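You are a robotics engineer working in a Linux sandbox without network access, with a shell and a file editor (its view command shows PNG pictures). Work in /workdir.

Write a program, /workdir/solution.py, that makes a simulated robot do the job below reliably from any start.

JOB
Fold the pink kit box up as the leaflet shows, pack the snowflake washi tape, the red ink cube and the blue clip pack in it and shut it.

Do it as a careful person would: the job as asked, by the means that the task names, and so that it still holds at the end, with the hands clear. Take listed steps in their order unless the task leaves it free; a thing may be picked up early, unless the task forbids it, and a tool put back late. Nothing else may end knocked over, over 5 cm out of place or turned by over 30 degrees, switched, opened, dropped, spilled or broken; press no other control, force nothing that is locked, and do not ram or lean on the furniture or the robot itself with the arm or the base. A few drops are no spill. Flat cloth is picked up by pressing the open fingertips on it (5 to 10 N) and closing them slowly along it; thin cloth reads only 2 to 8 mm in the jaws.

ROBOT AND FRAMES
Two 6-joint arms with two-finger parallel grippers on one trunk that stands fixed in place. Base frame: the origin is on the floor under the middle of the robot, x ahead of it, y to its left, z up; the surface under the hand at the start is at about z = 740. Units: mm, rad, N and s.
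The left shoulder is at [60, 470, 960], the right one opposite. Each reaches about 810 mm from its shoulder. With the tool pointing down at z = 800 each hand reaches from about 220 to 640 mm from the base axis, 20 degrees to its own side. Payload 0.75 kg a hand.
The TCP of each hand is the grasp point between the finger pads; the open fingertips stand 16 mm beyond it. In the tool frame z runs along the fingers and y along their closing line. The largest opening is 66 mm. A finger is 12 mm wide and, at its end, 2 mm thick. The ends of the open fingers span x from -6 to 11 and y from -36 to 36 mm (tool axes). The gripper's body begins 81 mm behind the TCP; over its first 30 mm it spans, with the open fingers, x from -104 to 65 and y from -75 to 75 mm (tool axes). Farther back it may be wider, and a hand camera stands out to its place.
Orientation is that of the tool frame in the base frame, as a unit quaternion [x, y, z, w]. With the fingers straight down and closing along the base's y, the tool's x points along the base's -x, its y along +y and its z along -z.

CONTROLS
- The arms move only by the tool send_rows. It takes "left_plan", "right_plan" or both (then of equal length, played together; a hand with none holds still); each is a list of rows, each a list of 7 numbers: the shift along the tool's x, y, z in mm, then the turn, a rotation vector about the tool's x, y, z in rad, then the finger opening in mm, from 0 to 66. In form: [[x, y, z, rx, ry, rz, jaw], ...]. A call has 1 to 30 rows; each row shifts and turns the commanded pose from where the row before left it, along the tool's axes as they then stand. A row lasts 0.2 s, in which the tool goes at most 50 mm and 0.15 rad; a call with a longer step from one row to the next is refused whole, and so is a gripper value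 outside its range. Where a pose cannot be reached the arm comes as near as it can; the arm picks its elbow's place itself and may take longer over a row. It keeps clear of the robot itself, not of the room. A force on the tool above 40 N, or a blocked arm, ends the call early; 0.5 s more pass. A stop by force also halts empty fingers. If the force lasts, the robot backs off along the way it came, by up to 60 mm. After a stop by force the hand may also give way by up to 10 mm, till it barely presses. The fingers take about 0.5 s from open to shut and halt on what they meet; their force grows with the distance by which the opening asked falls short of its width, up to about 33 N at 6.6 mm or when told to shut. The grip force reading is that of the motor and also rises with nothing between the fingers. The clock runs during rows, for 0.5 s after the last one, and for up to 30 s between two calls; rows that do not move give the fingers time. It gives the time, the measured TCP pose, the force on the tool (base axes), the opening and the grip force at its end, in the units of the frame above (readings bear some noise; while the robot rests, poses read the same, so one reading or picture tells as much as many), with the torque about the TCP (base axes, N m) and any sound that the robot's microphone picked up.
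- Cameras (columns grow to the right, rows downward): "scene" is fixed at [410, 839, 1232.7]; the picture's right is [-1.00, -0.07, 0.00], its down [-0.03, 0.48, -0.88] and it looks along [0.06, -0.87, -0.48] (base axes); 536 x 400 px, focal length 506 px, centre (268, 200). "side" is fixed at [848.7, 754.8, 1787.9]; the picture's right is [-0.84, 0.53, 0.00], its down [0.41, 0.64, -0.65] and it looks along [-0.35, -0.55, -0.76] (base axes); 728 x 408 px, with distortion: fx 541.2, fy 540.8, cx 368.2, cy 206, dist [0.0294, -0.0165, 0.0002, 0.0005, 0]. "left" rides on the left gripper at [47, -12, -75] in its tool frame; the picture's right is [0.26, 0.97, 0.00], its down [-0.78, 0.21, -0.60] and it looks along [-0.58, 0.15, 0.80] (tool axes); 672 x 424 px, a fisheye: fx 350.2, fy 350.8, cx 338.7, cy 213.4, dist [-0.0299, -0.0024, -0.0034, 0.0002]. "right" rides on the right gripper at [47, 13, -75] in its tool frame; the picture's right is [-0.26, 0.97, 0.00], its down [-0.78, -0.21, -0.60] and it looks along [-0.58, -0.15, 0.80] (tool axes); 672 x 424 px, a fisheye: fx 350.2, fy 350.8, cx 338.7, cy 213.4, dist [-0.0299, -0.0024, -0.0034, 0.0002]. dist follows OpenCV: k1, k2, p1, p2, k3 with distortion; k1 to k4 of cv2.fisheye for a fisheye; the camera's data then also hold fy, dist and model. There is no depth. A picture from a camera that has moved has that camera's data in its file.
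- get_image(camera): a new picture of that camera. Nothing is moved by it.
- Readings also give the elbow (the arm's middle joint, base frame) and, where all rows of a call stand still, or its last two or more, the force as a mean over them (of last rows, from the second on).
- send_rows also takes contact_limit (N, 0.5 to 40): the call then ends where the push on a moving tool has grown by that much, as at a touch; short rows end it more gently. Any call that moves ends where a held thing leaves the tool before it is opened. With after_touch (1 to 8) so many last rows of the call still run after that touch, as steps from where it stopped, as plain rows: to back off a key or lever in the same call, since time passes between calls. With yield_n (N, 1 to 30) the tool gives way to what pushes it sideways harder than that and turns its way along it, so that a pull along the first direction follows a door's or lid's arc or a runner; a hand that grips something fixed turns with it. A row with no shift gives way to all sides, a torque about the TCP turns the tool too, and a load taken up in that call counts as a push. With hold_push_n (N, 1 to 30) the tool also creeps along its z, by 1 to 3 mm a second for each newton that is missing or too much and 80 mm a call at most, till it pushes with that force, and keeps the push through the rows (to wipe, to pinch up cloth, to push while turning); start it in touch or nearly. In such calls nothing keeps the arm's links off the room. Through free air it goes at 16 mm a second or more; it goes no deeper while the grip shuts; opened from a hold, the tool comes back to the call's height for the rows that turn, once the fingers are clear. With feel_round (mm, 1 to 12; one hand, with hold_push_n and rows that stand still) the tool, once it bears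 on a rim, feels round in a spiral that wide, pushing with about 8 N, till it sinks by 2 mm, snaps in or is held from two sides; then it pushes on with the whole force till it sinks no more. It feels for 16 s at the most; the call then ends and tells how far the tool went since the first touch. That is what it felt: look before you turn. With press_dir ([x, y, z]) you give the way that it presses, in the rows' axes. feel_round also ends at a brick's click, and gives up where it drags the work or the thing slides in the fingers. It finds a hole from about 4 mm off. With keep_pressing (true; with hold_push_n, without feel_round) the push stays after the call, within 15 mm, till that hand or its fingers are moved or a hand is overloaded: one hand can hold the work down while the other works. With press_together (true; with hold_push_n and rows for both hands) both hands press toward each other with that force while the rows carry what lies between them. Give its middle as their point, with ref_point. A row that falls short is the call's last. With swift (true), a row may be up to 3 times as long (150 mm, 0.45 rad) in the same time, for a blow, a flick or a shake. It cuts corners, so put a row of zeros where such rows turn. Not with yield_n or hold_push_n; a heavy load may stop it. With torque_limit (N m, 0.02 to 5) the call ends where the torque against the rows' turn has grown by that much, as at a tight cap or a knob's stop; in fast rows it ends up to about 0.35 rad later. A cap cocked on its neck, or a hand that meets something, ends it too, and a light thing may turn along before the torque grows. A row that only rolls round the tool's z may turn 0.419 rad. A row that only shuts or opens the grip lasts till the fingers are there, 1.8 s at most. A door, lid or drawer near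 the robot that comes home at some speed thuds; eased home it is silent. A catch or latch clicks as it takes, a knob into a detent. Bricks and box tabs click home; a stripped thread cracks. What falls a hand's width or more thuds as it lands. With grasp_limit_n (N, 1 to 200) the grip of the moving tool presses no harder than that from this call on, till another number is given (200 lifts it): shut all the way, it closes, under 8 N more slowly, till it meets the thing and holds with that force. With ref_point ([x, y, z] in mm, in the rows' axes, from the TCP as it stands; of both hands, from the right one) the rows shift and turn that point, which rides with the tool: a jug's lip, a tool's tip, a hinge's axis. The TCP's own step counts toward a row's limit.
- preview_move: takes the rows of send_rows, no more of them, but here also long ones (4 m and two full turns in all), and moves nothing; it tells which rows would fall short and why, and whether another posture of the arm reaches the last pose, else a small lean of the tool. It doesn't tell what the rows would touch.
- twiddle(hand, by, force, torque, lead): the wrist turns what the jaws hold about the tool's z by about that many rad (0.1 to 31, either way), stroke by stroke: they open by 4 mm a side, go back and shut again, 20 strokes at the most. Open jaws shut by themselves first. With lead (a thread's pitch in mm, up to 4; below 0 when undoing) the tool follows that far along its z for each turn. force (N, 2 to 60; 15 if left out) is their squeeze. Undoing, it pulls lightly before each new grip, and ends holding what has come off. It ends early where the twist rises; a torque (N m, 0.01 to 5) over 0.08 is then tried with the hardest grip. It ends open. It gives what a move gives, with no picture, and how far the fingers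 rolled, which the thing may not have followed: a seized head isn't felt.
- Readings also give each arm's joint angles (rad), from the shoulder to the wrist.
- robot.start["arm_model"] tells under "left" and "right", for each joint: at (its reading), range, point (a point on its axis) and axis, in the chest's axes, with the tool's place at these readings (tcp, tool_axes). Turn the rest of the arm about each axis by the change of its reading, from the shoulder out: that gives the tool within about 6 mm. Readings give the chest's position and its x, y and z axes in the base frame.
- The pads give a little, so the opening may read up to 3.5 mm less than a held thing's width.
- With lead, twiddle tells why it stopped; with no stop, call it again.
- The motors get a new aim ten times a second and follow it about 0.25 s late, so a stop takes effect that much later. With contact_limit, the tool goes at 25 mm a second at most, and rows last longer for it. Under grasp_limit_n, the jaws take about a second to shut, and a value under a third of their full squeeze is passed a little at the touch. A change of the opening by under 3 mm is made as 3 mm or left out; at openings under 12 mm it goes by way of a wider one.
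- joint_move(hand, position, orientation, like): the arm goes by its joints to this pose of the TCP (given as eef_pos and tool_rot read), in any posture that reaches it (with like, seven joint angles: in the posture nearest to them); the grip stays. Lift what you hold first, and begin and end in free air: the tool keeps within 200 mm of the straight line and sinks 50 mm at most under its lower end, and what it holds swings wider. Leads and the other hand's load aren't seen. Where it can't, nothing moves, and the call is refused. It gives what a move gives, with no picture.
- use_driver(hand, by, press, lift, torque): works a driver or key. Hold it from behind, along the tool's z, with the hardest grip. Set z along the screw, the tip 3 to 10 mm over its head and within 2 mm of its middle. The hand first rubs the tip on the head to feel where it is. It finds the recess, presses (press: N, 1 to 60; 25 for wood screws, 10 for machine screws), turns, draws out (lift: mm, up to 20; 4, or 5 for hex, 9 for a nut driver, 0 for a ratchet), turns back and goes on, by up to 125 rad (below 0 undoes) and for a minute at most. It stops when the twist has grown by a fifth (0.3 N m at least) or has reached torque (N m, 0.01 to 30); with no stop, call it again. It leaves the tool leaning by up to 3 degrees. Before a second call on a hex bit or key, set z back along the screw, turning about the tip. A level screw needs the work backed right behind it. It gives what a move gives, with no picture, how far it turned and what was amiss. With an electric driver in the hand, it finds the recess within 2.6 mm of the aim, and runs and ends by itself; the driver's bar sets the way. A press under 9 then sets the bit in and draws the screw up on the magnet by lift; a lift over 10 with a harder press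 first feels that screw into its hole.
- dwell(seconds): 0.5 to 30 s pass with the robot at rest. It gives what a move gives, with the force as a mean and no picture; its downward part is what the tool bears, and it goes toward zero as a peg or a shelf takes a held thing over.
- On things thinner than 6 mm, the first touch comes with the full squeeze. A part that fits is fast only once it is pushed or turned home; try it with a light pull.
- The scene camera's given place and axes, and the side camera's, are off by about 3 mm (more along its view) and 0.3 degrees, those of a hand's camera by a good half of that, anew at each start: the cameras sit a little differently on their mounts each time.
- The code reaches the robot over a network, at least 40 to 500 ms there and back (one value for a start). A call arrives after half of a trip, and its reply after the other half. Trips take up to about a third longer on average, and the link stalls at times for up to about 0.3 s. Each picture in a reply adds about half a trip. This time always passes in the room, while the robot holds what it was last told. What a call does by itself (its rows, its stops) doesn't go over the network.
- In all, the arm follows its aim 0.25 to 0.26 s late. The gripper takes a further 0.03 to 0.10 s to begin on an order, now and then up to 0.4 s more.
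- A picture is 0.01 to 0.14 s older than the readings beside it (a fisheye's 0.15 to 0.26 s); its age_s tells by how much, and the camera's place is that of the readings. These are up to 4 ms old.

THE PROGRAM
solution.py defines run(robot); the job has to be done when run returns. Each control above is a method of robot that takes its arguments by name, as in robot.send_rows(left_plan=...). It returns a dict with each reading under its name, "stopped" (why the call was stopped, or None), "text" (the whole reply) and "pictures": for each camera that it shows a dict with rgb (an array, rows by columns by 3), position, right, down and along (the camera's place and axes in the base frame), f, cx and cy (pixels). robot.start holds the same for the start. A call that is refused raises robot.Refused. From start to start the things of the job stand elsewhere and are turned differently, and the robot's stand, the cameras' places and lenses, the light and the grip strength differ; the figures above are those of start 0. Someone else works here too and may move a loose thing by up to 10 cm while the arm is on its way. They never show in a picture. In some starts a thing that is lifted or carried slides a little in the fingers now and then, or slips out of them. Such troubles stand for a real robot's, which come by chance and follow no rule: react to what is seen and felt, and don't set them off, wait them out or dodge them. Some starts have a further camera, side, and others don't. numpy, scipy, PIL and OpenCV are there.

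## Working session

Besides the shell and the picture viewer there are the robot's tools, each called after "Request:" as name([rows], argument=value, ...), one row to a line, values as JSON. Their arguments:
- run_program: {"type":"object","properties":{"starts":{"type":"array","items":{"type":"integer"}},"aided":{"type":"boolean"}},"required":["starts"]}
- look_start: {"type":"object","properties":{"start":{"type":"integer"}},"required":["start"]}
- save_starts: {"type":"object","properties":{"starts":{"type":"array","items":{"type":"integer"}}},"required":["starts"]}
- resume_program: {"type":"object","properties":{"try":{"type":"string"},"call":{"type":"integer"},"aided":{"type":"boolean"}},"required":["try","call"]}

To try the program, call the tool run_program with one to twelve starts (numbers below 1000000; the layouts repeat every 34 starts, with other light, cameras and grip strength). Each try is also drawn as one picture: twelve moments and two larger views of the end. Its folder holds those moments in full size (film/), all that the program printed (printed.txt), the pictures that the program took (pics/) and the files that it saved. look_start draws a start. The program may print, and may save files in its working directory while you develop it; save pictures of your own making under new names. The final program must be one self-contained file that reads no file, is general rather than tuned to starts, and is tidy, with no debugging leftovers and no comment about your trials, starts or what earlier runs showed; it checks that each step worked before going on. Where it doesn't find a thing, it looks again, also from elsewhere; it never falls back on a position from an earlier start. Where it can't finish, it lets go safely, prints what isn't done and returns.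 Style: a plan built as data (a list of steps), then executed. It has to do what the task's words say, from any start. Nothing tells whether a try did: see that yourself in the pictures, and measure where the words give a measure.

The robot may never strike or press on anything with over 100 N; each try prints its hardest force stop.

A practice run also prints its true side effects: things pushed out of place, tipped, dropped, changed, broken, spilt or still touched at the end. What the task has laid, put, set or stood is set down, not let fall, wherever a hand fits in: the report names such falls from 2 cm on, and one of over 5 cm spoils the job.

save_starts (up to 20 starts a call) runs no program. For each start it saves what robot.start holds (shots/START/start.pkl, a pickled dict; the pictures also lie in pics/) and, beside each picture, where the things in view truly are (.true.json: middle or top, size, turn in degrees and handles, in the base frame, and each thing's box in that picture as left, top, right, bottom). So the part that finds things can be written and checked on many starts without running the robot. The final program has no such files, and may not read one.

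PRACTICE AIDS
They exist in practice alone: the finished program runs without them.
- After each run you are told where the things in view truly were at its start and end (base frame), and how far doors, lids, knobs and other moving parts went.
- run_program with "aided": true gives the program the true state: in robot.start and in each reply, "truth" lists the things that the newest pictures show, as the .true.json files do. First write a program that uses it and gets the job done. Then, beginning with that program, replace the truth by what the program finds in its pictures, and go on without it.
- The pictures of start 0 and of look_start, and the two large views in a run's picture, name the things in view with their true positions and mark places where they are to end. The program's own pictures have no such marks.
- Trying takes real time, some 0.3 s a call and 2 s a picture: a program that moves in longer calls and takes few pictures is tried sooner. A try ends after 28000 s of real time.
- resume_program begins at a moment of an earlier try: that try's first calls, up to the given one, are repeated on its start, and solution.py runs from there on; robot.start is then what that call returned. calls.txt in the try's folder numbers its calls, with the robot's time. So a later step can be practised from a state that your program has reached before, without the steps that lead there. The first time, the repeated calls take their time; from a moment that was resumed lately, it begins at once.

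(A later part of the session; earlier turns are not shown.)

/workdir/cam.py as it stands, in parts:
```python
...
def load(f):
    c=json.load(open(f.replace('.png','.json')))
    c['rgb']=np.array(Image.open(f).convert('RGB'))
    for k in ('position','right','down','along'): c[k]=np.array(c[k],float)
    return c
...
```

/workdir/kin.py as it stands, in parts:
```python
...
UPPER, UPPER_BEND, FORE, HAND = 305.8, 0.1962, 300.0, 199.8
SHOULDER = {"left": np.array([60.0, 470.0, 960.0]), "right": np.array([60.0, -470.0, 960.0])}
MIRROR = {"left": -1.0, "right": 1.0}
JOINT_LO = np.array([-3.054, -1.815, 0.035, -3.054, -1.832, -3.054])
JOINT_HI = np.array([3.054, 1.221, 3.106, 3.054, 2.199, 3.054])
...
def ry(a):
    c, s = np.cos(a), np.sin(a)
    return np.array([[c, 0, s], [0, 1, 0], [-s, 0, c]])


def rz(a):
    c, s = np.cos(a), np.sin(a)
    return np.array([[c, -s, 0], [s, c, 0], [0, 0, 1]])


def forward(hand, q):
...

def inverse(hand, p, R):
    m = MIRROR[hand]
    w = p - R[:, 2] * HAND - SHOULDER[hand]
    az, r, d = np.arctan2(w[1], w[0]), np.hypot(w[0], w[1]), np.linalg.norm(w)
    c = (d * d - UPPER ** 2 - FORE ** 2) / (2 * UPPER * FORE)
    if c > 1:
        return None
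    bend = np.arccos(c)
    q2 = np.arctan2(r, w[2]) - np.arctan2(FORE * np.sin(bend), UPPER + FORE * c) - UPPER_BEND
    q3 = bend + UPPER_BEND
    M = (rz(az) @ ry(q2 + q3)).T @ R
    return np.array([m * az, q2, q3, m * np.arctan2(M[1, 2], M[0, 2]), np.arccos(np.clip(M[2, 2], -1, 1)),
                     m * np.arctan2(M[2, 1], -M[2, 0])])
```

View /workdir/v/a.png

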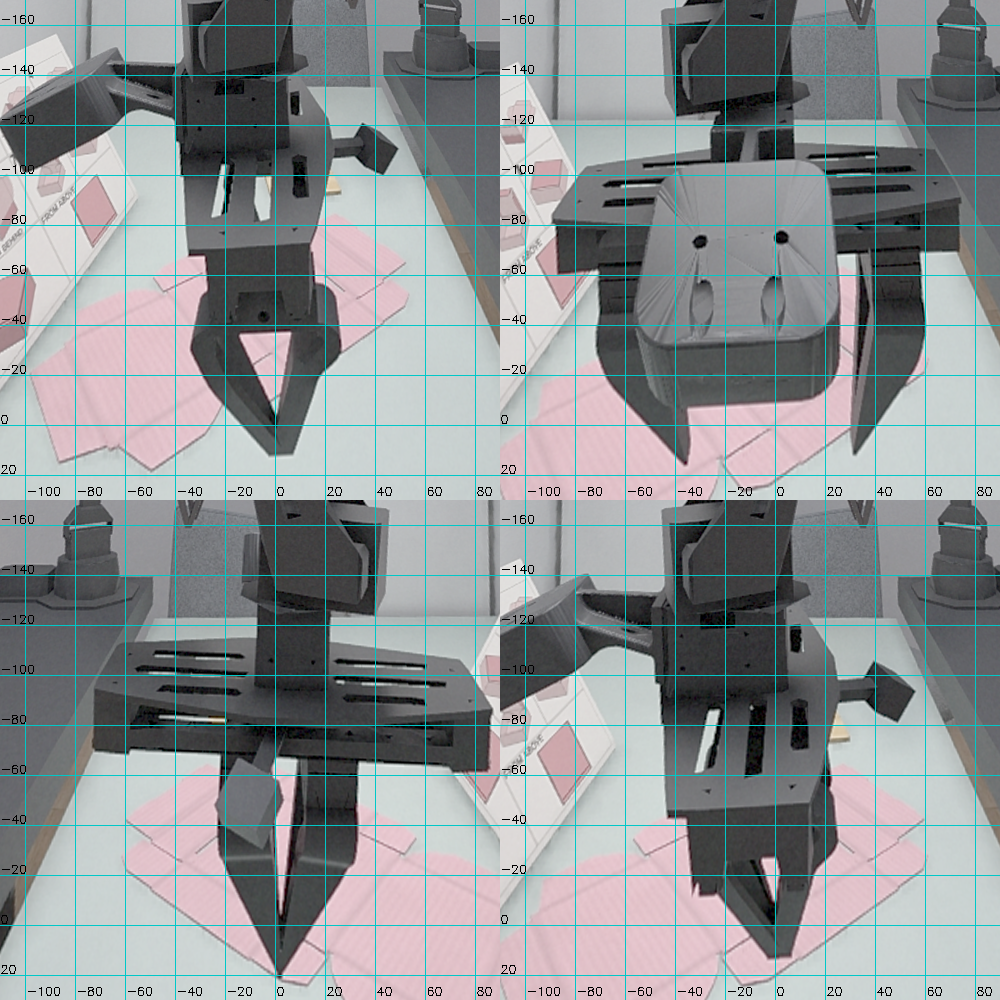

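```bash
cd /workdir
python3 - <<'E'
s=open('kin.py').read()
i=s.index('def inverse')
s=s[:i]+'''def inverse(hand, p, R, near=None):
    """Joint angles for a tool pose, with the wrist posture nearest to `near`; None if out of reach."""
    m = MIRROR[hand]
    w = p - R[:, 2] * HAND - SHOULDER[hand]
    az, r, d = np.arctan2(w[1], w[0]), np.hypot(w[0], w[1]), np.linalg.norm(w)
    c = (d * d - UPPER ** 2 - FORE ** 2) / (2 * UPPER * FORE)
    if c > 1:
        return None
    bend = np.arccos(c)
    q2 = np.arctan2(r, w[2]) - np.arctan2(FORE * np.sin(bend), UPPER + FORE * c) - UPPER_BEND
    q3 = bend + UPPER_BEND
    M = (rz(az) @ ry(q2 + q3)).T @ R
    q = np.array([m * az, q2, q3, m * np.arctan2(M[1, 2], M[0, 2]), np.arccos(np.clip(M[2, 2], -1, 1)),
                  m * np.arctan2(M[2, 1], -M[2, 0])])
    flipped = np.r_[q[:3], wrap(q[3] + np.pi), -q[4], wrap(q[5] + np.pi)]
    near = np.zeros(6) if near is None else near
    return q if abs(q[3] - near[3]) <= abs(flipped[3] - near[3]) else flipped


def wrap(a):
    return (a + np.pi) % (2 * np.pi) - np.pi
'''
open('kin.py','w').write(s)
E
cat > xlib.py <<'E'
import pickle
np.set_printoptions(precision=1,suppress=True,linewidth=200)
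def rv(R): return Rot.from_matrix(R).as_rotvec()
def mat(v): return Rot.from_rotvec(v).as_matrix()
def unit(v): v=np.array(v,float);return v/np.linalg.norm(v)
def tool(z,y):
    z=unit(z);y=np.array(y,float);y=unit(y-z*(y@z));return np.column_stack([np.cross(y,z),y,z])
LO=np.array([-7,-16,-7,-8,-4,-5.])/1e3;HI=np.array([5,7,10,0,3,5.])/1e3
class Arm:
    def __init__(s,hand,st):
        s.h=hand;s.read(st);s.cp,s.cR=s.p.copy(),s.R.copy();s.jaw=st[hand+'_opening'].__round__();s.jaw=min(66,max(0,s.jaw))
        s.qd=s.q.copy();s.off=np.zeros(6);s.dp,s.dR=s.p.copy(),s.R.copy()
    def read(s,r):
        h=s.h;s.p=np.array(r[h+'_eef_pos']);s.R=Rot.from_quat(r[h+'_tool_rot']).as_matrix();s.q=np.delete(r[h+'_joint angles'],2);s.F=np.array(r[h+'_wrist_force']);s.open=r[h+'_opening']
    def row(s,p,R,jaw):
        q=inverse(s.h,p,R,s.qd)
        assert q is not None,('reach',s.h,p)
        if (q<JOINT_LO).any() or (q>JOINT_HI).any(): print('LIMIT',s.h,q)
        d=q-s.qd
        s.off[:3]=np.clip(s.off+d*4,LO,HI)[:3]
        s.qd=q;s.dp,s.dR=p,R
        cp,cR=forward(s.h,q+s.off)
        r=list(s.cR.T@(cp-s.cp))+list(rv(s.cR.T@cR))+[jaw];s.cp,s.cR=cp,cR;s.jaw=jaw
        return r
    def path(s,way,step=25,turn=.1):
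        rows=[]
        for w in way:
            p1,R1=np.array(w[0],float),w[1];jaw=w[2] if len(w)>2 and w[2] is not None else s.jaw
            p0,R0=s.dp,s.dR;v=rv(R0.T@R1);j0=s.jaw
            n=int(max(1,np.ceil(np.linalg.norm(p1-p0)/step),np.ceil(np.linalg.norm(v)/turn)))
            for i in range(1,n+1): rows.append(s.row(p0+(p1-p0)*i/n,R0@mat(v*i/n),jaw))
        return rows
class X:
    def __init__(s,robot):
        s.r=robot;s.A={h:Arm(h,robot.start) for h in('left','right')};s.T={};s.upd(robot.start);s.n=0
    def upd(s,r):
        for t in r.get('truth',[]): s.T[t['name'].replace('pink kit box ','')]=t
        b=s.T.get('pink kit box')
        if b: s.c=np.array(b['centre'][:2]+[740.]);s.B=rz(np.radians(b['yaw']))
    def P(s,*v): return s.c+s.B@np.array(v,float)
    def V(s,*v): return s.B@np.array(v,float)
    def send(s,plans,**k):
        n=max(len(v) for v in plans.values())
        for h,v in plans.items(): v+= [[0]*6+[s.A[h].jaw]]*(n-len(v))
        for i in range(0,n,30):
            r=s.r.send_rows(**{h+'_plan':v[i:i+30] for h,v in plans.items()},**k);s.n+=1
            for a in s.A.values(): a.read(r)
            s.upd(r)
            if r['stopped']: print('STOP',r['stopped'])
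        s.last=r
    def go(s,h,*way,step=25,turn=.1,**k): s.send({h:s.A[h].path(way,step,turn)},**k)
    def both(s,l,r,step=25,turn=.1): s.send({'left':s.A['left'].path(l,step,turn),'right':s.A['right'].path(r,step,turn)})
    def pic(s,*cams):
        for c in cams: s.upd(s.r.get_image(camera=c));s.n+=1
    def wait(s,t): s.upd(s.r.dwell(seconds=t));s.n+=1
    def show(s,tag,h=None,tip=(0,0,16)):
        b=s.T['pink kit box']
        o=f"[{s.n}] {tag} box {b['centre']} y{b['yaw']} t{b['tilt']} "+' '.join(f"{''.join(w[0] for w in n.split())}{'' if n!='lid flap' else 'lap'}={t['now']:.0f}" for n,t in s.T.items() if 'now' in t and abs(t['now'])>.5)
        if h:
            a=s.A[h];o+=f" | tip {s.B.T@(a.p+a.R@np.array(tip)-s.c)} F {s.B.T@a.F} o{a.open}"
        print(o)
E
cat > exp2.py <<'E'
def run(robot):
    x=X(robot);L,Rr=x.A['left'],x.A['right']
    # right holds the base
    hp=x.P(20,-30,3);az=unit(np.r_[(hp-SHOULDER['right'])[:2],0])
    Rh=tool(az*np.sin(.75)+[0,0,-np.cos(.75)],[-az[1],az[0],0])
    lean=np.radians(45)
    Rl=tool(x.V(np.sin(lean),0,-np.cos(lean)),x.V(1,0,1));tip=np.array([0,-34,16.])
    at=lambda *v:(x.P(*v)-Rl@tip,Rl)
    x.both([at(-140,0,80)],[(hp-Rh[:,2]*16+[0,0,70],Rh,0)])
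    print(L.q,Rr.q)
    x.go('right',(hp-Rh[:,2]*16+[0,0,-10],Rh,0),step=10);x.show('hold','right')
    x.go('left',at(-135,0,15),step=15);x.pic('left','scene','side');x.show('above','left',tip)
    for z in (6,2,-2,-6):
        x.go('left',at(-135,0,z),step=4);x.show(f'z{z}','left',tip)
    for u in (-128,-122,-116,-110,-104):
        x.go('left',at(u,0,-4),step=3);x.show(f'u{u}','left',tip)
    x.pic('left','scene')
    for u,z in ((-104,2),(-104,8),(-102,14),(-98,20),(-90,28),(-80,32)):
        x.go('left',at(u,0,z),step=3);x.show(f'u{u} {z}','left',tip)
    x.pic('left','scene')
    x.go('left',at(-140,0,50),step=10);x.show('off','left',tip)
    for i in range(3): x.wait(5);x.show('wait')
E
cat kin.py xlib.py exp2.py > solution.py
cat > sheet.py <<'E'
import sys,glob,numpy as np
from PIL import Image,ImageDraw
d=sorted(glob.glob('runs/*'))[-1] if len(sys.argv)<2 or sys.argv[1]=='-' else glob.glob(f'runs/{sys.argv[1]}*')[0]
fs=[f for f in sorted(glob.glob(d+'/pics/*.png')) if '/000' not in f]
if len(sys.argv)>2: fs=[f for f in fs if any(k in f.split('/')[-1] for k in sys.argv[2].split(','))]
w,h=(560,353);n=3
W=Image.new('RGB',(w*n,h*((len(fs)+n-1)//n)))
for j,f in enumerate(fs):
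    im=Image.open(f).convert('RGB');im.thumbnail((w,h));ImageDraw.Draw(im).text((3,3),f.split('/')[-1],fill=(255,255,0));W.paste(im,((j%n)*w,(j//n)*h))
W.save('v/a.png');print(d,len(fs))
E
```

```text
(no output)
```

Request:
run_program(starts=[0], aided=true)

```text
start 0: the program ran to its end; ended at 53 s after 29 calls; force stops 0; side effects: kit box is still touched; picture: runs/007_start0/film.png
truly, at the start (base frame, mm): pink kit box middle [431.0, 146.0, 741.0], turned -51.0 degrees; snowflake washi tape middle [393.0, -103.0, 757.0], turned 31.0 degrees; pink kit box inside top [432.0, 147.0, 743.0], turned -51.0 degrees; red ink cube middle [421.0, -177.0, 757.0], turned -161.0 degrees; blue clip pack middle [424.0, -256.0, 757.0], turned -175.0 degrees; pink kit box front wall middle [360.0, 89.0, 741.0], turned to -0.0 degrees (shut 90.0, open 0.0); pink kit box wall top middle [339.0, 73.0, 741.0], turned to -0.0 degrees (shut 90.0, open 0.0); pink kit box inner wall middle [318.0, 56.0, 741.0], turned to 0.0 degrees (shut 90.0, open 0.0); pink kit box left front ear middle [296.0, 166.0, 741.0], turned to -0.0 degrees (shut 90.0, open 0.0); pink kit box left side middle [368.0, 224.0, 741.0], turned to -0.0 degrees (shut 90.0, open 0.0); pink kit box right front ear middle [421.0, 10.0, 741.0], turned to -0.0 degrees (shut 90.0, open 0.0); pink kit box right side middle [493.0, 67.0, 741.0], turned to -0.0 degrees (shut 90.0, open 0.0); pink kit box back wall middle [501.0, 202.0, 741.0], turned to -0.0 degrees (shut 90.0, open 0.0); pink kit box left back ear middle [439.0, 280.0, 741.0], turned to 0.0 degrees (shut 90.0, open 0.0); goods board middle [413.0, -179.0, 744.0], turned -169.0 degrees; pink kit box right back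 ear middle [563.0, 123.0, 741.0], turned to 0.0 degrees (shut 90.0, open 0.0)
truly, at the end (base frame, mm): pink kit box middle [436.0, 153.0, 741.0], turned -51.0 degrees; snowflake washi tape middle [393.0, -103.0, 757.0], turned 31.0 degrees; pink kit box inside top [437.0, 154.0, 743.0], turned -51.0 degrees; red ink cube middle [421.0, -177.0, 757.0], turned -161.0 degrees; blue clip pack middle [424.0, -256.0, 757.0], turned -175.0 degrees; pink kit box front wall middle [365.0, 97.0, 742.0], turned to 0.0 degrees (shut 90.0, open 0.0); pink kit box wall top middle [344.0, 80.0, 742.0], turned to -0.0 degrees (shut 90.0, open 0.0); pink kit box right side middle [498.0, 75.0, 742.0], turned to 0.0 degrees (shut 90.0, open 0.0); pink kit box right front ear middle [426.0, 17.0, 742.0], turned to -0.0 degrees (shut 90.0, open 0.0); pink kit box inner wall middle [323.0, 63.0, 742.0], turned to -0.0 degrees (shut 90.0, open 0.0); pink kit box left side middle [373.0, 231.0, 742.0], turned to 0.0 degrees (shut 90.0, open 0.0); pink kit box back wall middle [506.0, 209.0, 741.0], turned to 0.0 degrees (shut 90.0, open 0.0); pink kit box left front ear middle [301.0, 173.0, 742.0], turned to 0.0 degrees (shut 90.0, open 0.0); pink kit box right back ear middle [568.0, 131.0, 742.0], turned to 0.0 degrees (shut 90.0, open 0.0); pink kit box left back ear middle [443.0, 287.0, 742.0], turned to 0.0 degrees (shut 90.0, open 0.0); pink kit box lid middle [573.0, 262.0, 741.0], turned to -0.0 degrees (shut 90.0, open 0.0)
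truly, parts that move: pink kit box front wall turns from 90 (shut) to 0 (open) degrees: -0 at the start, -0 to -0 on the way, 0 at the end; pink kit box wall top turns from 90 (shut) to 0 (open) degrees: -0 at the start, -0 to -0 on the way, -0 at the end; pink kit box inner wall turns from 90 (shut) to 0 (open) degrees: 0 at the start, 0 to 0 on the way, -0 at the end; pink kit box left front ear turns from 90 (shut) to 0 (open) degrees: -0 at the start, -0 to -0 on the way, 0 at the end; pink kit box left side turns from 90 (shut) to 0 (open) degrees: -0 at the start, -0 to -0 on the way, 0 at the end; pink kit box right front ear turns from 90 (shut) to 0 (open) degrees: -0 at the start, -0 to -0 on the way, -0 at the end; pink kit box right side turns from 90 (shut) to 0 (open) degrees: -0 at the start, -0 to -0 on the way, 0 at the end; pink kit box back wall turns from 90 (shut) to 0 (open) degrees: -0 at the start, -0 to -0 on the way, 0 at the end
[ 0.7 -0.   2.4 -1.7  0.1  0.4] [ 1.   0.9  1.1 -0.   0.4  0. ]
[2] hold box [434.0, 152.0, 741.0] y-51.0 t0  | tip [ 22.7 -28.8   6.9] F [ 2.8 -7.2 10. ] o0.0
[6] above box [435.0, 152.0, 741.0] y-51.0 t0  | tip [-117.6  -31.3   43.2] F [ 1.  -0.2  0.8] o66.1
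[7] z6 box [435.0, 152.0, 741.0] y-51.0 t0  | tip [-117.7  -31.    34.3] F [ 0.3 -0.5  1.2] o66.1
[8] z2 box [435.0, 152.0, 741.0] y-51.0 t0  | tip [-117.6  -30.8   30.8] F [0.7 0.4 1.2] o66.1
[9] z-2 box [435.0, 152.0, 741.0] y-51.0 t0  | tip [-118.5  -30.7   26.3] F [-0.3 -0.3 -0.1] o66.1
[10] z-6 box [435.0, 152.0, 741.0] y-51.0 t0  | tip [-118.6  -30.4   22.8] F [0.6 0.6 1.5] o66.1
[11] u-128 box [435.0, 152.0, 741.0] y-51.0 t0  | tip [-113.1  -32.3   24.4] F [-1.8 -0.3 -0.4] o66.1
[12] u-122 box [435.0, 152.0, 741.0] y-51.0 t0  | tip [-107.7  -32.3   21.8] F [-1.8 -1.   1.1] o66.1
[13] u-116 box [435.0, 152.0, 741.0] y-51.0 t0  | tip [-102.7  -32.1   21.5] F [-2.1 -1.1  2.2] o66.1
[14] u-110 box [435.0, 152.0, 741.0] y-51.0 t0  | tip [-96.3 -29.8  20.8] F [-1.8 -0.1  1.7] o66.1
[15] u-104 box [435.0, 153.0, 741.0] y-51.0 t0  | tip [-90.9 -28.2  20. ] F [-1.3 -0.8  1.2] o66.1
[18] u-104 2 box [435.0, 153.0, 741.0] y-51.0 t0  | tip [-94.5 -24.3  25.5] F [ 1.2 -0.6 -2. ] o66.1
[19] u-104 8 box [435.0, 153.0, 741.0] y-51.0 t0  | tip [-94.7 -23.2  31.8] F [ 1.7 -0.1 -2.2] o66.1
[20] u-102 14 box [435.0, 153.0, 741.0] y-51.0 t0  | tip [-89.9 -19.1  38. ] F [-0.   0.9 -1.7] o66.1
[21] u-98 20 box [435.0, 153.0, 741.0] y-51.0 t0  | tip [-85.8 -17.7  43. ] F [-0.2  0.  -1.8] o66.1
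[22] u-90 28 box [435.0, 153.0, 741.0] y-51.0 t0  | tip [-78.5 -16.1  50.7] F [ 0.4 -0.6 -2.3] o66.1
[23] u-80 32 box [435.0, 153.0, 741.0] y-51.0 t0  | tip [-67.  -10.7  58.5] F [-1.4  0.1  0.4] o66.1
[26] off box [435.0, 153.0, 741.0] y-51.0 t0  | tip [-126.8  -26.3   76.8] F [ 2.6  1.3 -2.5] o66.1
[27] wait box [435.0, 153.0, 741.0] y-51.0 t0 
[28] wait box [436.0, 153.0, 741.0] y-51.0 t0 
[29] wait box [436.0, 153.0, 741.0] y-51.0 t0
```

```bash
cd /workdir; python3 sheet.py
```

```text
runs/007_start0 7
```

View /workdir/v/a.png

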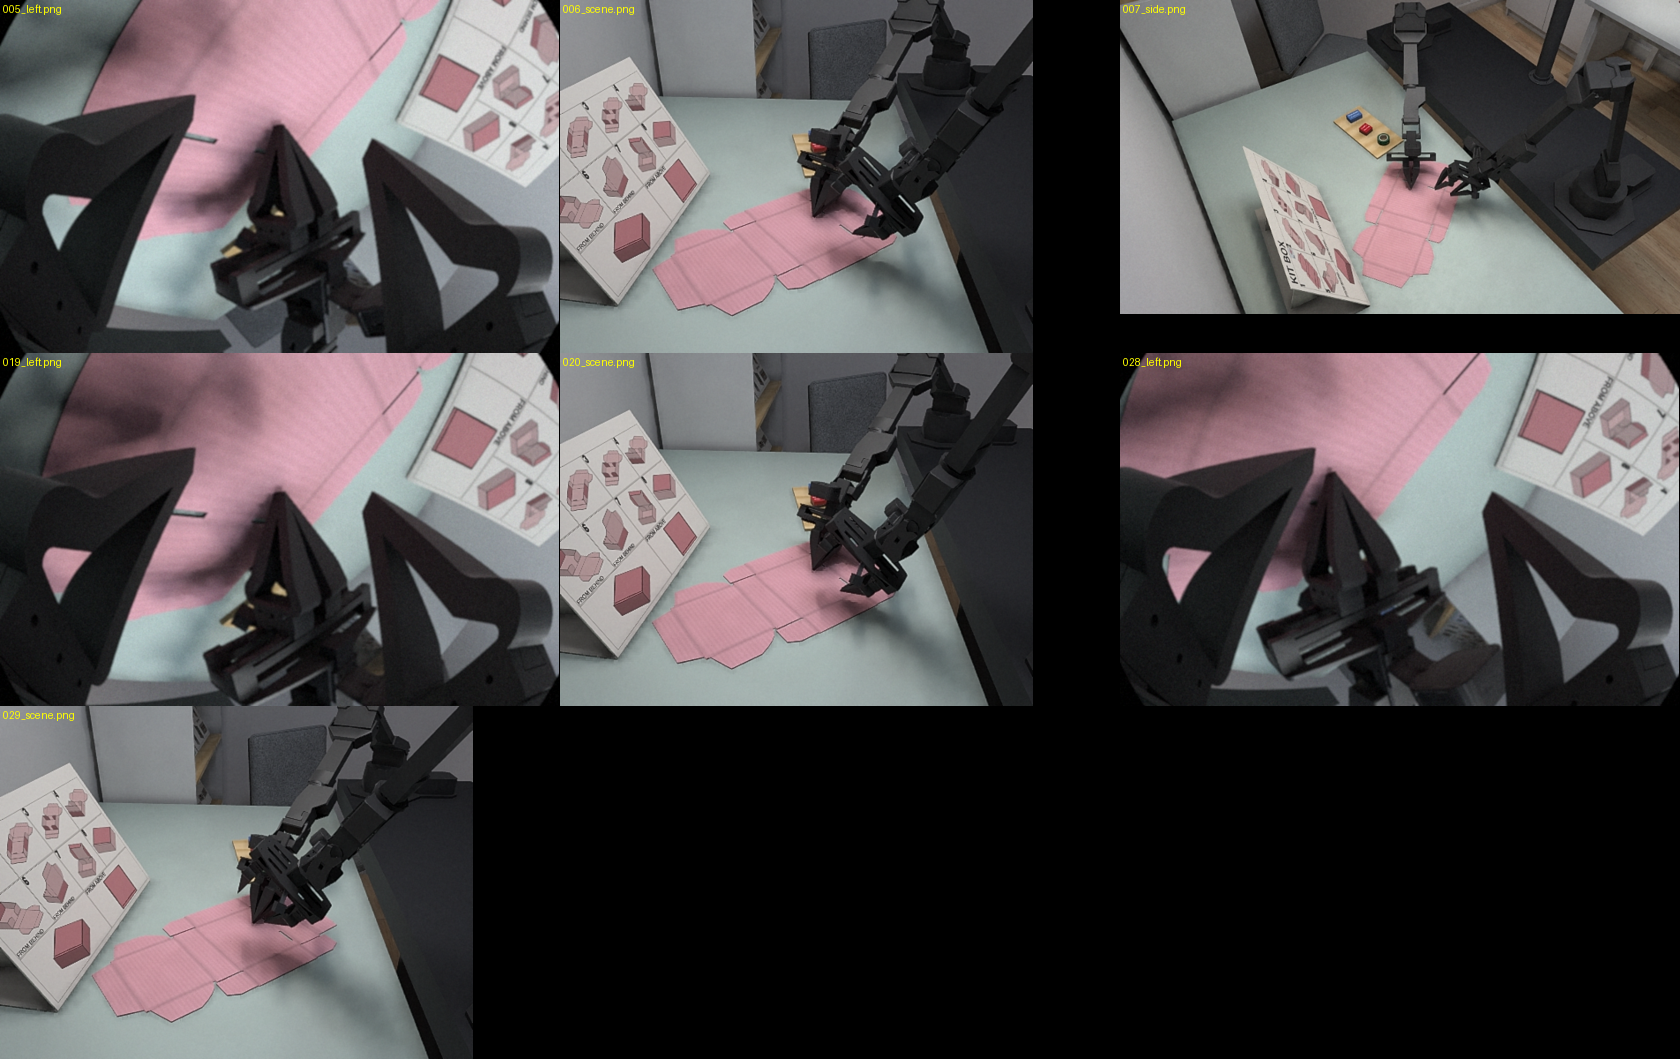

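```bash
cd /workdir; sed -i 's/lean=np.radians(45)/lean=np.radians(20)/; s/+\[0,0,-10\],Rh,0),step=10/+[0,0,-4],Rh,0),step=10/' exp2.py; sed -i "s/x.pic('left','scene','side');//" exp2.py; cat kin.py xlib.py exp2.py > solution.py
```

```text
(no output)
```

Request:
run_program(starts=[0], aided=true)

```text
start 0: the program ran to its end; ended at 52 s after 26 calls; force stops 1, the hardest at 41 N; side effects: none; picture: runs/008_start0/film.png
truly, at the start (base frame, mm): pink kit box middle [431.0, 146.0, 741.0], turned -51.0 degrees; snowflake washi tape middle [393.0, -103.0, 757.0], turned 31.0 degrees; pink kit box inside top [432.0, 147.0, 743.0], turned -51.0 degrees; red ink cube middle [421.0, -177.0, 757.0], turned -161.0 degrees; blue clip pack middle [424.0, -256.0, 757.0], turned -175.0 degrees; pink kit box front wall middle [360.0, 89.0, 741.0], turned to -0.0 degrees (shut 90.0, open 0.0); pink kit box wall top middle [339.0, 73.0, 741.0], turned to -0.0 degrees (shut 90.0, open 0.0); pink kit box inner wall middle [318.0, 56.0, 741.0], turned to 0.0 degrees (shut 90.0, open 0.0); pink kit box left front ear middle [296.0, 166.0, 741.0], turned to -0.0 degrees (shut 90.0, open 0.0); pink kit box left side middle [368.0, 224.0, 741.0], turned to -0.0 degrees (shut 90.0, open 0.0); pink kit box right front ear middle [421.0, 10.0, 741.0], turned to -0.0 degrees (shut 90.0, open 0.0); pink kit box right side middle [493.0, 67.0, 741.0], turned to -0.0 degrees (shut 90.0, open 0.0); pink kit box back wall middle [501.0, 202.0, 741.0], turned to -0.0 degrees (shut 90.0, open 0.0); pink kit box left back ear middle [439.0, 280.0, 741.0], turned to 0.0 degrees (shut 90.0, open 0.0); goods board middle [413.0, -179.0, 744.0], turned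 -169.0 degrees; pink kit box right back ear middle [563.0, 123.0, 741.0], turned to 0.0 degrees (shut 90.0, open 0.0)
truly, at the end (base frame, mm): pink kit box middle [437.0, 146.0, 742.0], turned -51.0 degrees; snowflake washi tape middle [393.0, -103.0, 757.0], turned 31.0 degrees; pink kit box inside top [438.0, 147.0, 743.0], turned -51.0 degrees; red ink cube middle [421.0, -177.0, 757.0], turned -161.0 degrees; blue clip pack middle [424.0, -256.0, 757.0], turned -175.0 degrees; pink kit box front wall middle [367.0, 89.0, 742.0], turned to 0.0 degrees (shut 90.0, open 0.0); pink kit box wall top middle [346.0, 72.0, 742.0], turned to -0.0 degrees (shut 90.0, open 0.0); pink kit box left side middle [374.0, 224.0, 742.0], turned to -0.0 degrees (shut 90.0, open 0.0); pink kit box right side middle [500.0, 68.0, 742.0], turned to 0.0 degrees (shut 90.0, open 0.0); pink kit box right front ear middle [428.0, 10.0, 742.0], turned to 0.0 degrees (shut 90.0, open 0.0); pink kit box inner wall middle [325.0, 55.0, 742.0], turned to -0.0 degrees (shut 90.0, open 0.0); pink kit box left back ear middle [443.0, 280.0, 742.0], turned to 0.0 degrees (shut 90.0, open 0.0); pink kit box left front ear middle [302.0, 165.0, 742.0], turned to 0.0 degrees (shut 90.0, open 0.0); pink kit box back wall middle [507.0, 203.0, 742.0], turned to -0.0 degrees (shut 90.0, open 0.0); pink kit box right back ear middle [569.0, 125.0, 742.0], turned to 0.0 degrees (shut 90.0, open 0.0); pink kit box left lid wing middle [519.0, 328.0, 742.0], turned to 0.0 degrees (shut 90.0, open 0.0)
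truly, parts that move: pink kit box front wall turns from 90 (shut) to 0 (open) degrees: -0 at the start, -0 to -0 on the way, 0 at the end; pink kit box wall top turns from 90 (shut) to 0 (open) degrees: -0 at the start, -0 to -0 on the way, -0 at the end; pink kit box inner wall turns from 90 (shut) to 0 (open) degrees: 0 at the start, 0 to 0 on the way, -0 at the end; pink kit box left front ear turns from 90 (shut) to 0 (open) degrees: -0 at the start, -0 to -0 on the way, 0 at the end; pink kit box left side turns from 90 (shut) to 0 (open) degrees: -0 at the start, -0 to -0 on the way, -0 at the end; pink kit box right front ear turns from 90 (shut) to 0 (open) degrees: -0 at the start, -0 to -0 on the way, 0 at the end; pink kit box right side turns from 90 (shut) to 0 (open) degrees: -0 at the start, -0 to -0 on the way, 0 at the end; pink kit box back wall turns from 90 (shut) to 0 (open) degrees: -0 at the start, -0 to -0 on the way, -0 at the end
[ 0.6  0.1  2.2  0.2  0.4 -2. ] [ 1.   0.9  1.1 -0.   0.4  0. ]
[2] hold box [433.0, 149.0, 741.0] y-51.0 t0  | tip [ 22.  -29.    7.1] F [ 2.  -6.3  6.6] o0.0
[3] above box [433.0, 149.0, 741.0] y-51.0 t0  | tip [-137.5   -2.9   14.5] F [-0.8 -0.9  0.7] o66.1
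[4] z6 box [433.0, 149.0, 741.0] y-51.0 t0  | tip [-136.5   -2.3    5.4] F [-0.1 -0.7  1.6] o66.1
[5] z2 box [433.0, 149.0, 741.0] y-51.0 t0  | tip [-136.    -2.3    2.7] F [-0.9 -1.4  0.4] o66.1
[6] z-2 box [433.0, 149.0, 741.0] y-51.0 t0  | tip [-135.9   -2.     1.4] F [-8.1 -1.7 16.9] o66.1
[7] z-6 box [433.0, 149.0, 741.0] y-51.0 t0  | tip [-136.    -1.6    1.2] F [-15.8  -2.1  27.2] o66.1
[8] u-128 box [433.0, 149.0, 741.0] y-51.0 t0  | tip [-135.5   -1.7    1.3] F [-23.7  -0.9  28.9] o66.1
STOP stopped in row 2 (left hand): the force on the tool passed its limit at 41 N (the readings are from after the stop); the commanded pose is now the measured one
[9] u-122 box [433.0, 149.0, 741.0] y-51.0 t0  | tip [-135.7   -2.2    1.5] F [-1.5 -1.4  7.6] o66.1
[10] u-116 box [433.0, 150.0, 741.0] y-51.0 t0  | tip [-131.    -2.2    2.5] F [-2.5 -1.   1.9] o66.1
[11] u-110 box [433.0, 150.0, 742.0] y-51.0 t0  | tip [-125.8   -0.9    2.4] F [-1.   0.2  1.7] o66.1
[12] u-104 box [435.0, 148.0, 742.0] y-51.0 t0  | tip [-124.1    0.1    2.2] F [-2.4  0.2  0.5] o66.1
[15] u-104 2 box [437.0, 146.0, 742.0] y-51.0 t0  | tip [-120.7    0.9    9. ] F [-0.2  0.4 -2.1] o66.1
[16] u-104 8 box [437.0, 146.0, 742.0] y-51.0 t0  | tip [-119.3    1.    14.4] F [-0.1  0.3 -1.8] o66.1
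[17] u-102 14 box [437.0, 146.0, 742.0] y-51.0 t0  | tip [-118.2    1.    20.6] F [-0.1 -0.  -1.2] o66.1
[18] u-98 20 box [437.0, 146.0, 742.0] y-51.0 t0  | tip [-113.9    1.3   26. ] F [-0.2  0.7 -1.9] o66.1
[19] u-90 28 box [437.0, 146.0, 742.0] y-51.0 t0  | tip [-106.4    1.1   33.9] F [-0.1 -0.7 -2.5] o66.1
[20] u-80 32 box [437.0, 146.0, 742.0] y-51.0 t0  | tip [-96.9   1.8  38. ] F [-1.9  0.1  0.4] o66.1
[23] off box [437.0, 146.0, 742.0] y-51.0 t0  | tip [-157.7    0.2   56.7] F [ 1.7  0.4 -0.6] o66.1
[24] wait box [437.0, 146.0, 742.0] y-51.0 t0 
[25] wait box [437.0, 146.0, 742.0] y-51.0 t0 
[26] wait box [437.0, 146.0, 742.0] y-51.0 t0
```

```bash
cd /workdir; python3 sheet.py
```

```text
runs/008_start0 4
```

View /workdir/v/a.png

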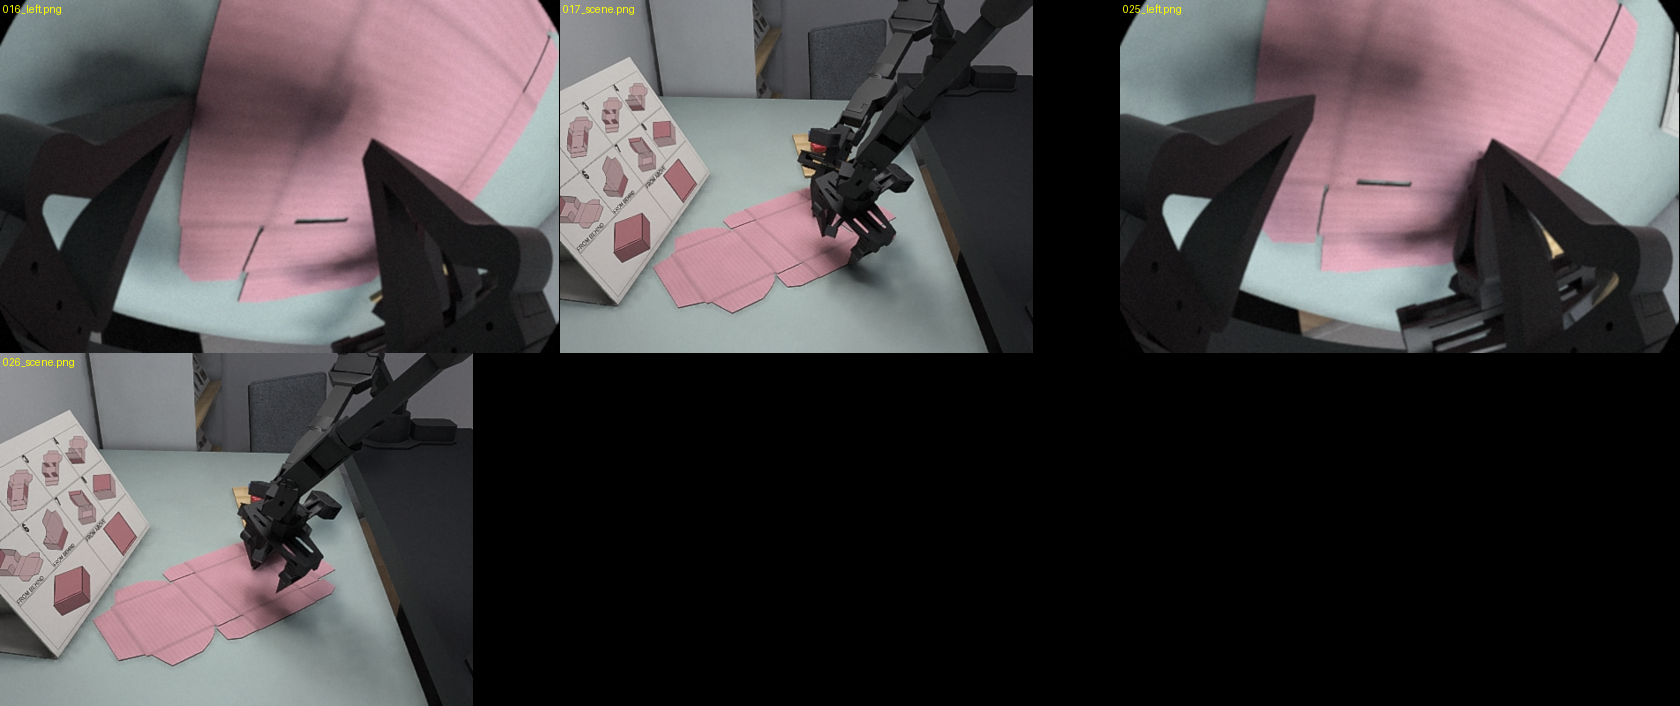

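```bash
cd /workdir; cat >> kin.py <<'E'


def jacobian(hand, q):
    """Rows: the TCP's shift (mm) and the tool's turn (rad) for each joint's turn."""
    p, R = forward(hand, q)
    J = np.zeros((6, 6))
    for j in range(6):
        p1, R1 = forward(hand, q + 1e-5 * np.eye(6)[j])
        D = R1 @ R.T
        J[:, j] = np.r_[p1 - p, D[2, 1], D[0, 2], D[1, 0]] / 1e-5
    return J
E
python3 - <<'E'
from kin import *
import pickle
log=pickle.load(open('runs/006_start0/log.pkl','rb'))
np.set_printoptions(precision=2,suppress=True,linewidth=200)
for hand in('left','right'):
    E=[];T=[];Q=[]
    for h,p,R,r in log:
        if h!=hand: continue
        qm=np.delete(r[h+'_joint angles'],2);qc=inverse(h,p,R,qm)
        if abs(qm[4])<.45: continue
        J=jacobian(h,qm);J[:3]/=1000
        tau=-J.T@np.r_[r[h+'_wrist_force'],r[h+'_wrist_torque']]
        E.append(qc-qm);T.append(tau);Q.append(qm)
    E=np.array(E);T=np.array(T);print(hand,len(E))
    for j in range(6):
        k=np.polyfit(T[:,j],E[:,j],1);print(j,'K',1/k[0],'off mrad',k[1]*1e3,'res',np.std(E[:,j]-np.polyval(k,T[:,j]))*1e3,'range',E[:,j].min()*1e3,E[:,j].max()*1e3,'tau',T[:,j].std(), 'K2',np.polyfit(E[:,j],T[:,j],1)[0])
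E
```

```text
left 16
0 K -581.227115610473 off mrad 3.2773066087299663 res 6.328397642089681 range -10.612054345673139 10.249445603357831 tau 0.2694762164925988 K2 -3.1030066688715876
1 K 108.38758020777692 off mrad -3.8589672442851355 res 9.595494358206842 range -18.81873349067459 9.510090539365121 tau 0.3706408086231787 K2 12.214264203080315
2 K 105.84909385872798 off mrad -4.697035917978302 res 5.042164172241823 range -21.386555550507723 7.81543334390955 tau 0.7711985011485858 K2 71.57119632398451
3 K 45.252575929409105 off mrad -11.717025698099143 res 7.980728280533865 range -26.000000000000117 -3.8862161684687613 tau 0.0792182068968129 K2 2.077365058232103
4 K -3309.421749124604 off mrad 2.4194479069556736 res 2.791682509119633 range -2.3957080600691683 6.680709838901455 tau 0.4352184485228434 K2 -7.3277011127202645
5 K 5.857589786880634 off mrad 7.519674743885799 res 4.81724356494645 range -0.6598737142294864 20.249445603357785 tau 0.025250654563658426 K2 2.6047726110797322
right 2
0 K 329.4861361853531 off mrad -3.5386396252073706 res 8.673617379884035e-16 range -4.352390999193934 -3.1869207298673707 tau 0.19200314793965628 K2 329.4861361853537
1 K 19.3385614862715 off mrad 11.147304505382907 res 8.673617379884035e-16 range -25.713115609829252 -4.543198815524896 tau 0.2046978687929532 K2 19.338561486271498
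2 K 42.43904057206611 off mrad -4.205761509793182 res 0.0 range -16.215457392848798 7.893253466960903 tau 0.5115752791598374 K2 42.43904057206612
3 K 12.847812911289738 off mrad -0.43862646187465615 res 4.3368086899420177e-16 range -14.000000000000055 -5.256583618075128 tau 0.05616688894023864 K2 12.847812911289735
4 K -51.294430214909944 off mrad 6.579606558872754 res 0.0 range -0.9826686842918653 8.351309798166895 tau 0.23939055394797595 K2 -51.29443021491001
5 K 3.0598062034728235 off mrad -1.6131248340149398 res 2.1684043449710089e-16 range 0.0066376091027997575 11.647609000806082 tau 0.017809558239391683 K2 3.059806203472823
```

```bash
cd /workdir; python3 - <<'E'
s=open('xlib.py').read()
s=s.replace("""            if r['stopped']: print('STOP',r['stopped'])
""","""            s.log.append({h:(a.cp.copy(),a.cR.copy(),a.p.copy(),a.R.copy(),a.q.copy(),np.r_[r.get(h+'_mean force',a.F),r[h+'_wrist_torque']]) for h,a in s.A.items()})
            if r['stopped']:
                print('STOP',r['stopped'])
                if 'commanded pose is now the measured' in r['text']:
                    for h in plans: a=s.A[h];a.cp,a.cR=a.p.copy(),a.R.copy()
""").replace("s.n=0","s.n=0;s.log=[]")
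s+='''    def settle(s,h,tol=.7,n=5,tip=(0,0,16)):
        a=s.A[h];tip=np.array(tip,float)
        for i in range(n):
            e=a.dp+a.dR@tip-a.p-a.R@tip
            if np.abs(e).max()<tol: break
            dq=np.linalg.solve(jacobian(h,a.q)[:3,:3],e);mid=(LO+HI)[:3]/2
            for j in range(3):
                if abs(dq[j])<.0006: continue
                cur=a.off[j]+dq[j]
                if (cur-mid[j])*dq[j]<0: a.off[j]=mid[j]+np.sign(dq[j])*(HI-LO)[j]*.3
                else: a.off[j]+=dq[j]
            s.cmd(h,a.qd+a.off)
        return e
    def cmd(s,h,q,n=1,**k):
        a=s.A[h];cp,cR=forward(h,q);v=rv(a.cR.T@cR);rows=[]
        for i in range(n): rows.append(list((a.cR@mat(v*i/n)).T@(cp-a.cp)/n)+list(v/n)+[a.jaw])
        a.cp,a.cR=cp,cR;s.send({h:rows},**k)
'''
open('xlib.py','w').write(s)
E
cat > exp3.py <<'E'
def run(robot):
    x=X(robot);L,Rr=x.A['left'],x.A['right']
    D=ry(np.pi);rng=np.random.default_rng(1)
    for h,p in (('left',[420,420,757]),('right',[420,-420,757])):
        a=x.A[h]
        x.go(h,(np.array(p)+[0,0,50],D,0));x.go(h,(np.array(p)+[0,0,8],D,0),step=10)
        print(x.settle(h),len(x.log))
        x.go(h,(np.array(p)+[0,0,-8],D,0),step=3)
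        q0=a.qd+a.off;n0=len(x.log)
        for j,amp in enumerate([.02,.008,.01,.04,.02,.06]):
            for sg in(1,-1):
                x.cmd(h,q0+np.eye(6)[j]*amp*sg,2);x.send({h:[[0]*7]*2})
        print(h,n0,len(x.log))
        x.go(h,(np.array(p)+[0,0,150],D,0))
    hp=x.P(20,-30,3);az=unit(np.r_[(hp-SHOULDER['right'])[:2],0])
    Rh=tool(az*np.sin(.72)+[0,0,-np.cos(.72)],[-az[1],az[0],0])
    lean=np.radians(20)
    Rl=tool(x.V(np.sin(lean),0,-np.cos(lean)),x.V(1,0,1));tip=np.array([0,-34,16.])
    at=lambda *v:(x.P(*v)-Rl@tip,Rl,66)
    x.both([at(-140,0,80)],[(hp-Rh[:,2]*16+[0,0,70],Rh,0)])
    x.go('right',(hp-Rh[:,2]*16+[0,0,6],Rh,0),step=10);x.show('hold','right')
    x.send({'right':[[0]*7]*12},hold_push_n=15,keep_pressing=True,press_dir=list(Rh.T@[0,0,-1]));x.show('hold','right');print(x.last['text'].split('chest')[-1])
    x.go('left',at(-132,0,12),step=15);x.settle('left',tip=tip);x.show('above','left',tip)
    x.go('left',at(-132,0,2.2),step=3);x.settle('left',.4,tip=tip);x.show('low','left',tip)
    for u in (-126,-122,-120):
        x.go('left',at(u,0,2.2),step=3);x.show(f'u{u}','left',tip)
    x.pic('left')
    for u,z in ((-120,4),(-120,8),(-118,14),(-114,20),(-106,28),(-90,32),(-76,32)):
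        x.go('left',at(u,0,z),step=2);x.show(f'u{u} {z}','left',tip)
    x.pic('left','scene')
    x.go('left',at(-140,0,50),step=10);x.show('off','left',tip)
    for i in range(2): x.wait(5);x.show('wait')
    pickle.dump(x.log,open('log.pkl','wb'))
E
cat kin.py xlib.py exp3.py > solution.py
```

```text
(no output)
```

Request:
run_program(starts=[0], aided=true)

```text
start 0: the program ran to its end; ended at 145 s after 95 calls; force stops 0; side effects: kit box is still touched; picture: runs/009_start0/film.png
truly, at the start (base frame, mm): pink kit box middle [431.0, 146.0, 741.0], turned -51.0 degrees; snowflake washi tape middle [393.0, -103.0, 757.0], turned 31.0 degrees; pink kit box inside top [432.0, 147.0, 743.0], turned -51.0 degrees; red ink cube middle [421.0, -177.0, 757.0], turned -161.0 degrees; blue clip pack middle [424.0, -256.0, 757.0], turned -175.0 degrees; pink kit box front wall middle [360.0, 89.0, 741.0], turned to -0.0 degrees (shut 90.0, open 0.0); pink kit box wall top middle [339.0, 73.0, 741.0], turned to -0.0 degrees (shut 90.0, open 0.0); pink kit box inner wall middle [318.0, 56.0, 741.0], turned to 0.0 degrees (shut 90.0, open 0.0); pink kit box left front ear middle [296.0, 166.0, 741.0], turned to -0.0 degrees (shut 90.0, open 0.0); pink kit box left side middle [368.0, 224.0, 741.0], turned to -0.0 degrees (shut 90.0, open 0.0); pink kit box right front ear middle [421.0, 10.0, 741.0], turned to -0.0 degrees (shut 90.0, open 0.0); pink kit box right side middle [493.0, 67.0, 741.0], turned to -0.0 degrees (shut 90.0, open 0.0); pink kit box back wall middle [501.0, 202.0, 741.0], turned to -0.0 degrees (shut 90.0, open 0.0); pink kit box left back ear middle [439.0, 280.0, 741.0], turned to 0.0 degrees (shut 90.0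, open 0.0); goods board middle [413.0, -179.0, 744.0], turned -169.0 degrees; pink kit box right back ear middle [563.0, 123.0, 741.0], turned to 0.0 degrees (shut 90.0, open 0.0)
truly, at the end (base frame, mm): pink kit box middle [441.0, 159.0, 741.0], turned -52.0 degrees; snowflake washi tape middle [393.0, -103.0, 757.0], turned 31.0 degrees; pink kit box inside top [442.0, 160.0, 743.0], turned -52.0 degrees; red ink cube middle [421.0, -177.0, 757.0], turned -161.0 degrees; blue clip pack middle [424.0, -256.0, 757.0], turned -175.0 degrees; pink kit box front wall middle [369.0, 103.0, 742.0], turned to 0.0 degrees (shut 90.0, open 0.0); pink kit box left side middle [379.0, 238.0, 742.0], turned to 1.1 degrees (shut 90.0, open 0.0); pink kit box wall top middle [348.0, 87.0, 742.0], turned to -0.0 degrees (shut 90.0, open 0.0); pink kit box right side middle [502.0, 80.0, 742.0], turned to 0.0 degrees (shut 90.0, open 0.0); pink kit box right front ear middle [429.0, 23.0, 742.0], turned to 0.0 degrees (shut 90.0, open 0.0); pink kit box inner wall middle [327.0, 71.0, 742.0], turned to -0.0 degrees (shut 90.0, open 0.0); pink kit box left back ear middle [450.0, 293.0, 742.0], turned to 0.0 degrees (shut 90.0, open 0.0); pink kit box left front ear middle [306.0, 181.0, 742.0], turned to 0.0 degrees (shut 90.0, open 0.0); pink kit box back wall middle [512.0, 214.0, 741.0], turned to 0.0 degrees (shut 90.0, open 0.0); pink kit box right back ear middle [573.0, 135.0, 742.0], turned to 0.0 degrees (shut 90.0, open 0.0); pink kit box left lid wing middle [526.0, 339.0, 742.0], turned to 0.0 degrees (shut 90.0, open 0.0)
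truly, parts that move: pink kit box front wall turns from 90 (shut) to 0 (open) degrees: -0 at the start, -0 to -0 on the way, 0 at the end; pink kit box wall top turns from 90 (shut) to 0 (open) degrees: -0 at the start, -0 to -0 on the way, -0 at the end; pink kit box inner wall turns from 90 (shut) to 0 (open) degrees: 0 at the start, 0 to 0 on the way, -0 at the end; pink kit box left front ear turns from 90 (shut) to 0 (open) degrees: -0 at the start, -0 to -0 on the way, 0 at the end; pink kit box left side turns from 90 (shut) to 0 (open) degrees: -0 at the start, -0 to 1.1 on the way, 1.1 at the end; pink kit box right front ear turns from 90 (shut) to 0 (open) degrees: -0 at the start, -0 to -0 on the way, 0 at the end; pink kit box right side turns from 90 (shut) to 0 (open) degrees: -0 at the start, -0 to -0 on the way, 0 at the end; pink kit box back wall turns from 90 (shut) to 0 (open) degrees: -0 at the start, -0 to -0 on the way, 0 at the end
[-0.2  4.1 -1.2] 7
left 8 32
[-0.3  0.   0.7] 38
right 39 63
[66] hold box [431.0, 146.0, 741.0] y-51.0 t0  | tip [ 19.4 -31.2   7.1] F [ 1.8 -5.1  1.6] o0.0
[67] hold box [438.0, 157.0, 741.0] y-51.0 t0  | tip [ 19.  -30.9   6.7] F [ 2.9 -9.  15. ] o0.0
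 axes: [[1.0, 0.0, 0.0003], [0.0, 1.0, 0.0002], [-0.0003, -0.0002, 1.0]]
[73] above box [438.0, 158.0, 741.0] y-51.0 t0  | tip [-130.5   -3.2   12.6] F [-0.3  0.3  0.9] o65.7
[79] low box [438.0, 158.0, 741.0] y-51.0 t0  | tip [-132.2   -1.     2.6] F [ 0.3  0.7 -0.1] o65.7
[80] u-126 box [438.0, 158.0, 741.0] y-51.0 t0  | tip [-125.1   -1.6    1.9] F [-3.6 -0.6  1.1] o66.1
[81] u-122 box [438.0, 158.0, 741.0] y-51.0 t0  | tip [-124.6   -1.7    1.5] F [-7.8 -0.3  3.7] o66.1
[82] u-120 box [438.0, 158.0, 741.0] y-51.0 t0  | tip [-124.3   -1.7    1.4] F [-11.4  -0.3   9. ] o66.1
[84] u-120 4 box [439.0, 158.0, 741.0] y-52.0 t0  | tip [-124.6   -4.1    1.9] F [-6.1  0.3 -1.6] o66.1
[85] u-120 8 box [440.0, 158.0, 741.0] y-52.0 t0 ls=1 | tip [-118.    -0.5   10.4] F [-0.4  0.2 -1.4] o65.7
[86] u-118 14 box [440.0, 158.0, 741.0] y-52.0 t0 ls=1 | tip [-114.7    0.7   17. ] F [-0.2 -0.2 -1.7] o65.7
[87] u-114 20 box [440.0, 158.0, 741.0] y-52.0 t0 ls=1 | tip [-111.2   -1.7   22.4] F [-0.  -0.5 -1.7] o65.7
[88] u-106 28 box [440.0, 158.0, 741.0] y-52.0 t0 ls=1 | tip [-102.4   -0.9   30.5] F [ 0.4  0.4 -1.7] o65.7
[89] u-90 32 box [440.0, 158.0, 741.0] y-52.0 t0 ls=1 | tip [-87.8  -0.6  33.7] F [-2.3 -0.6  1.4] o65.7
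[90] u-76 32 box [440.0, 159.0, 741.0] y-52.0 t0 ls=1 | tip [-72.9  -0.6  33.5] F [-3.6 -0.7  1.1] o65.7
[93] off box [440.0, 159.0, 741.0] y-52.0 t0 ls=1 | tip [-139.5   -1.4   51.2] F [ 2.8  1.3 -1.3] o65.7
[94] wait box [441.0, 159.0, 741.0] y-52.0 t0 ls=1
[95] wait box [441.0, 159.0, 741.0] y-52.0 t0 ls=1
```

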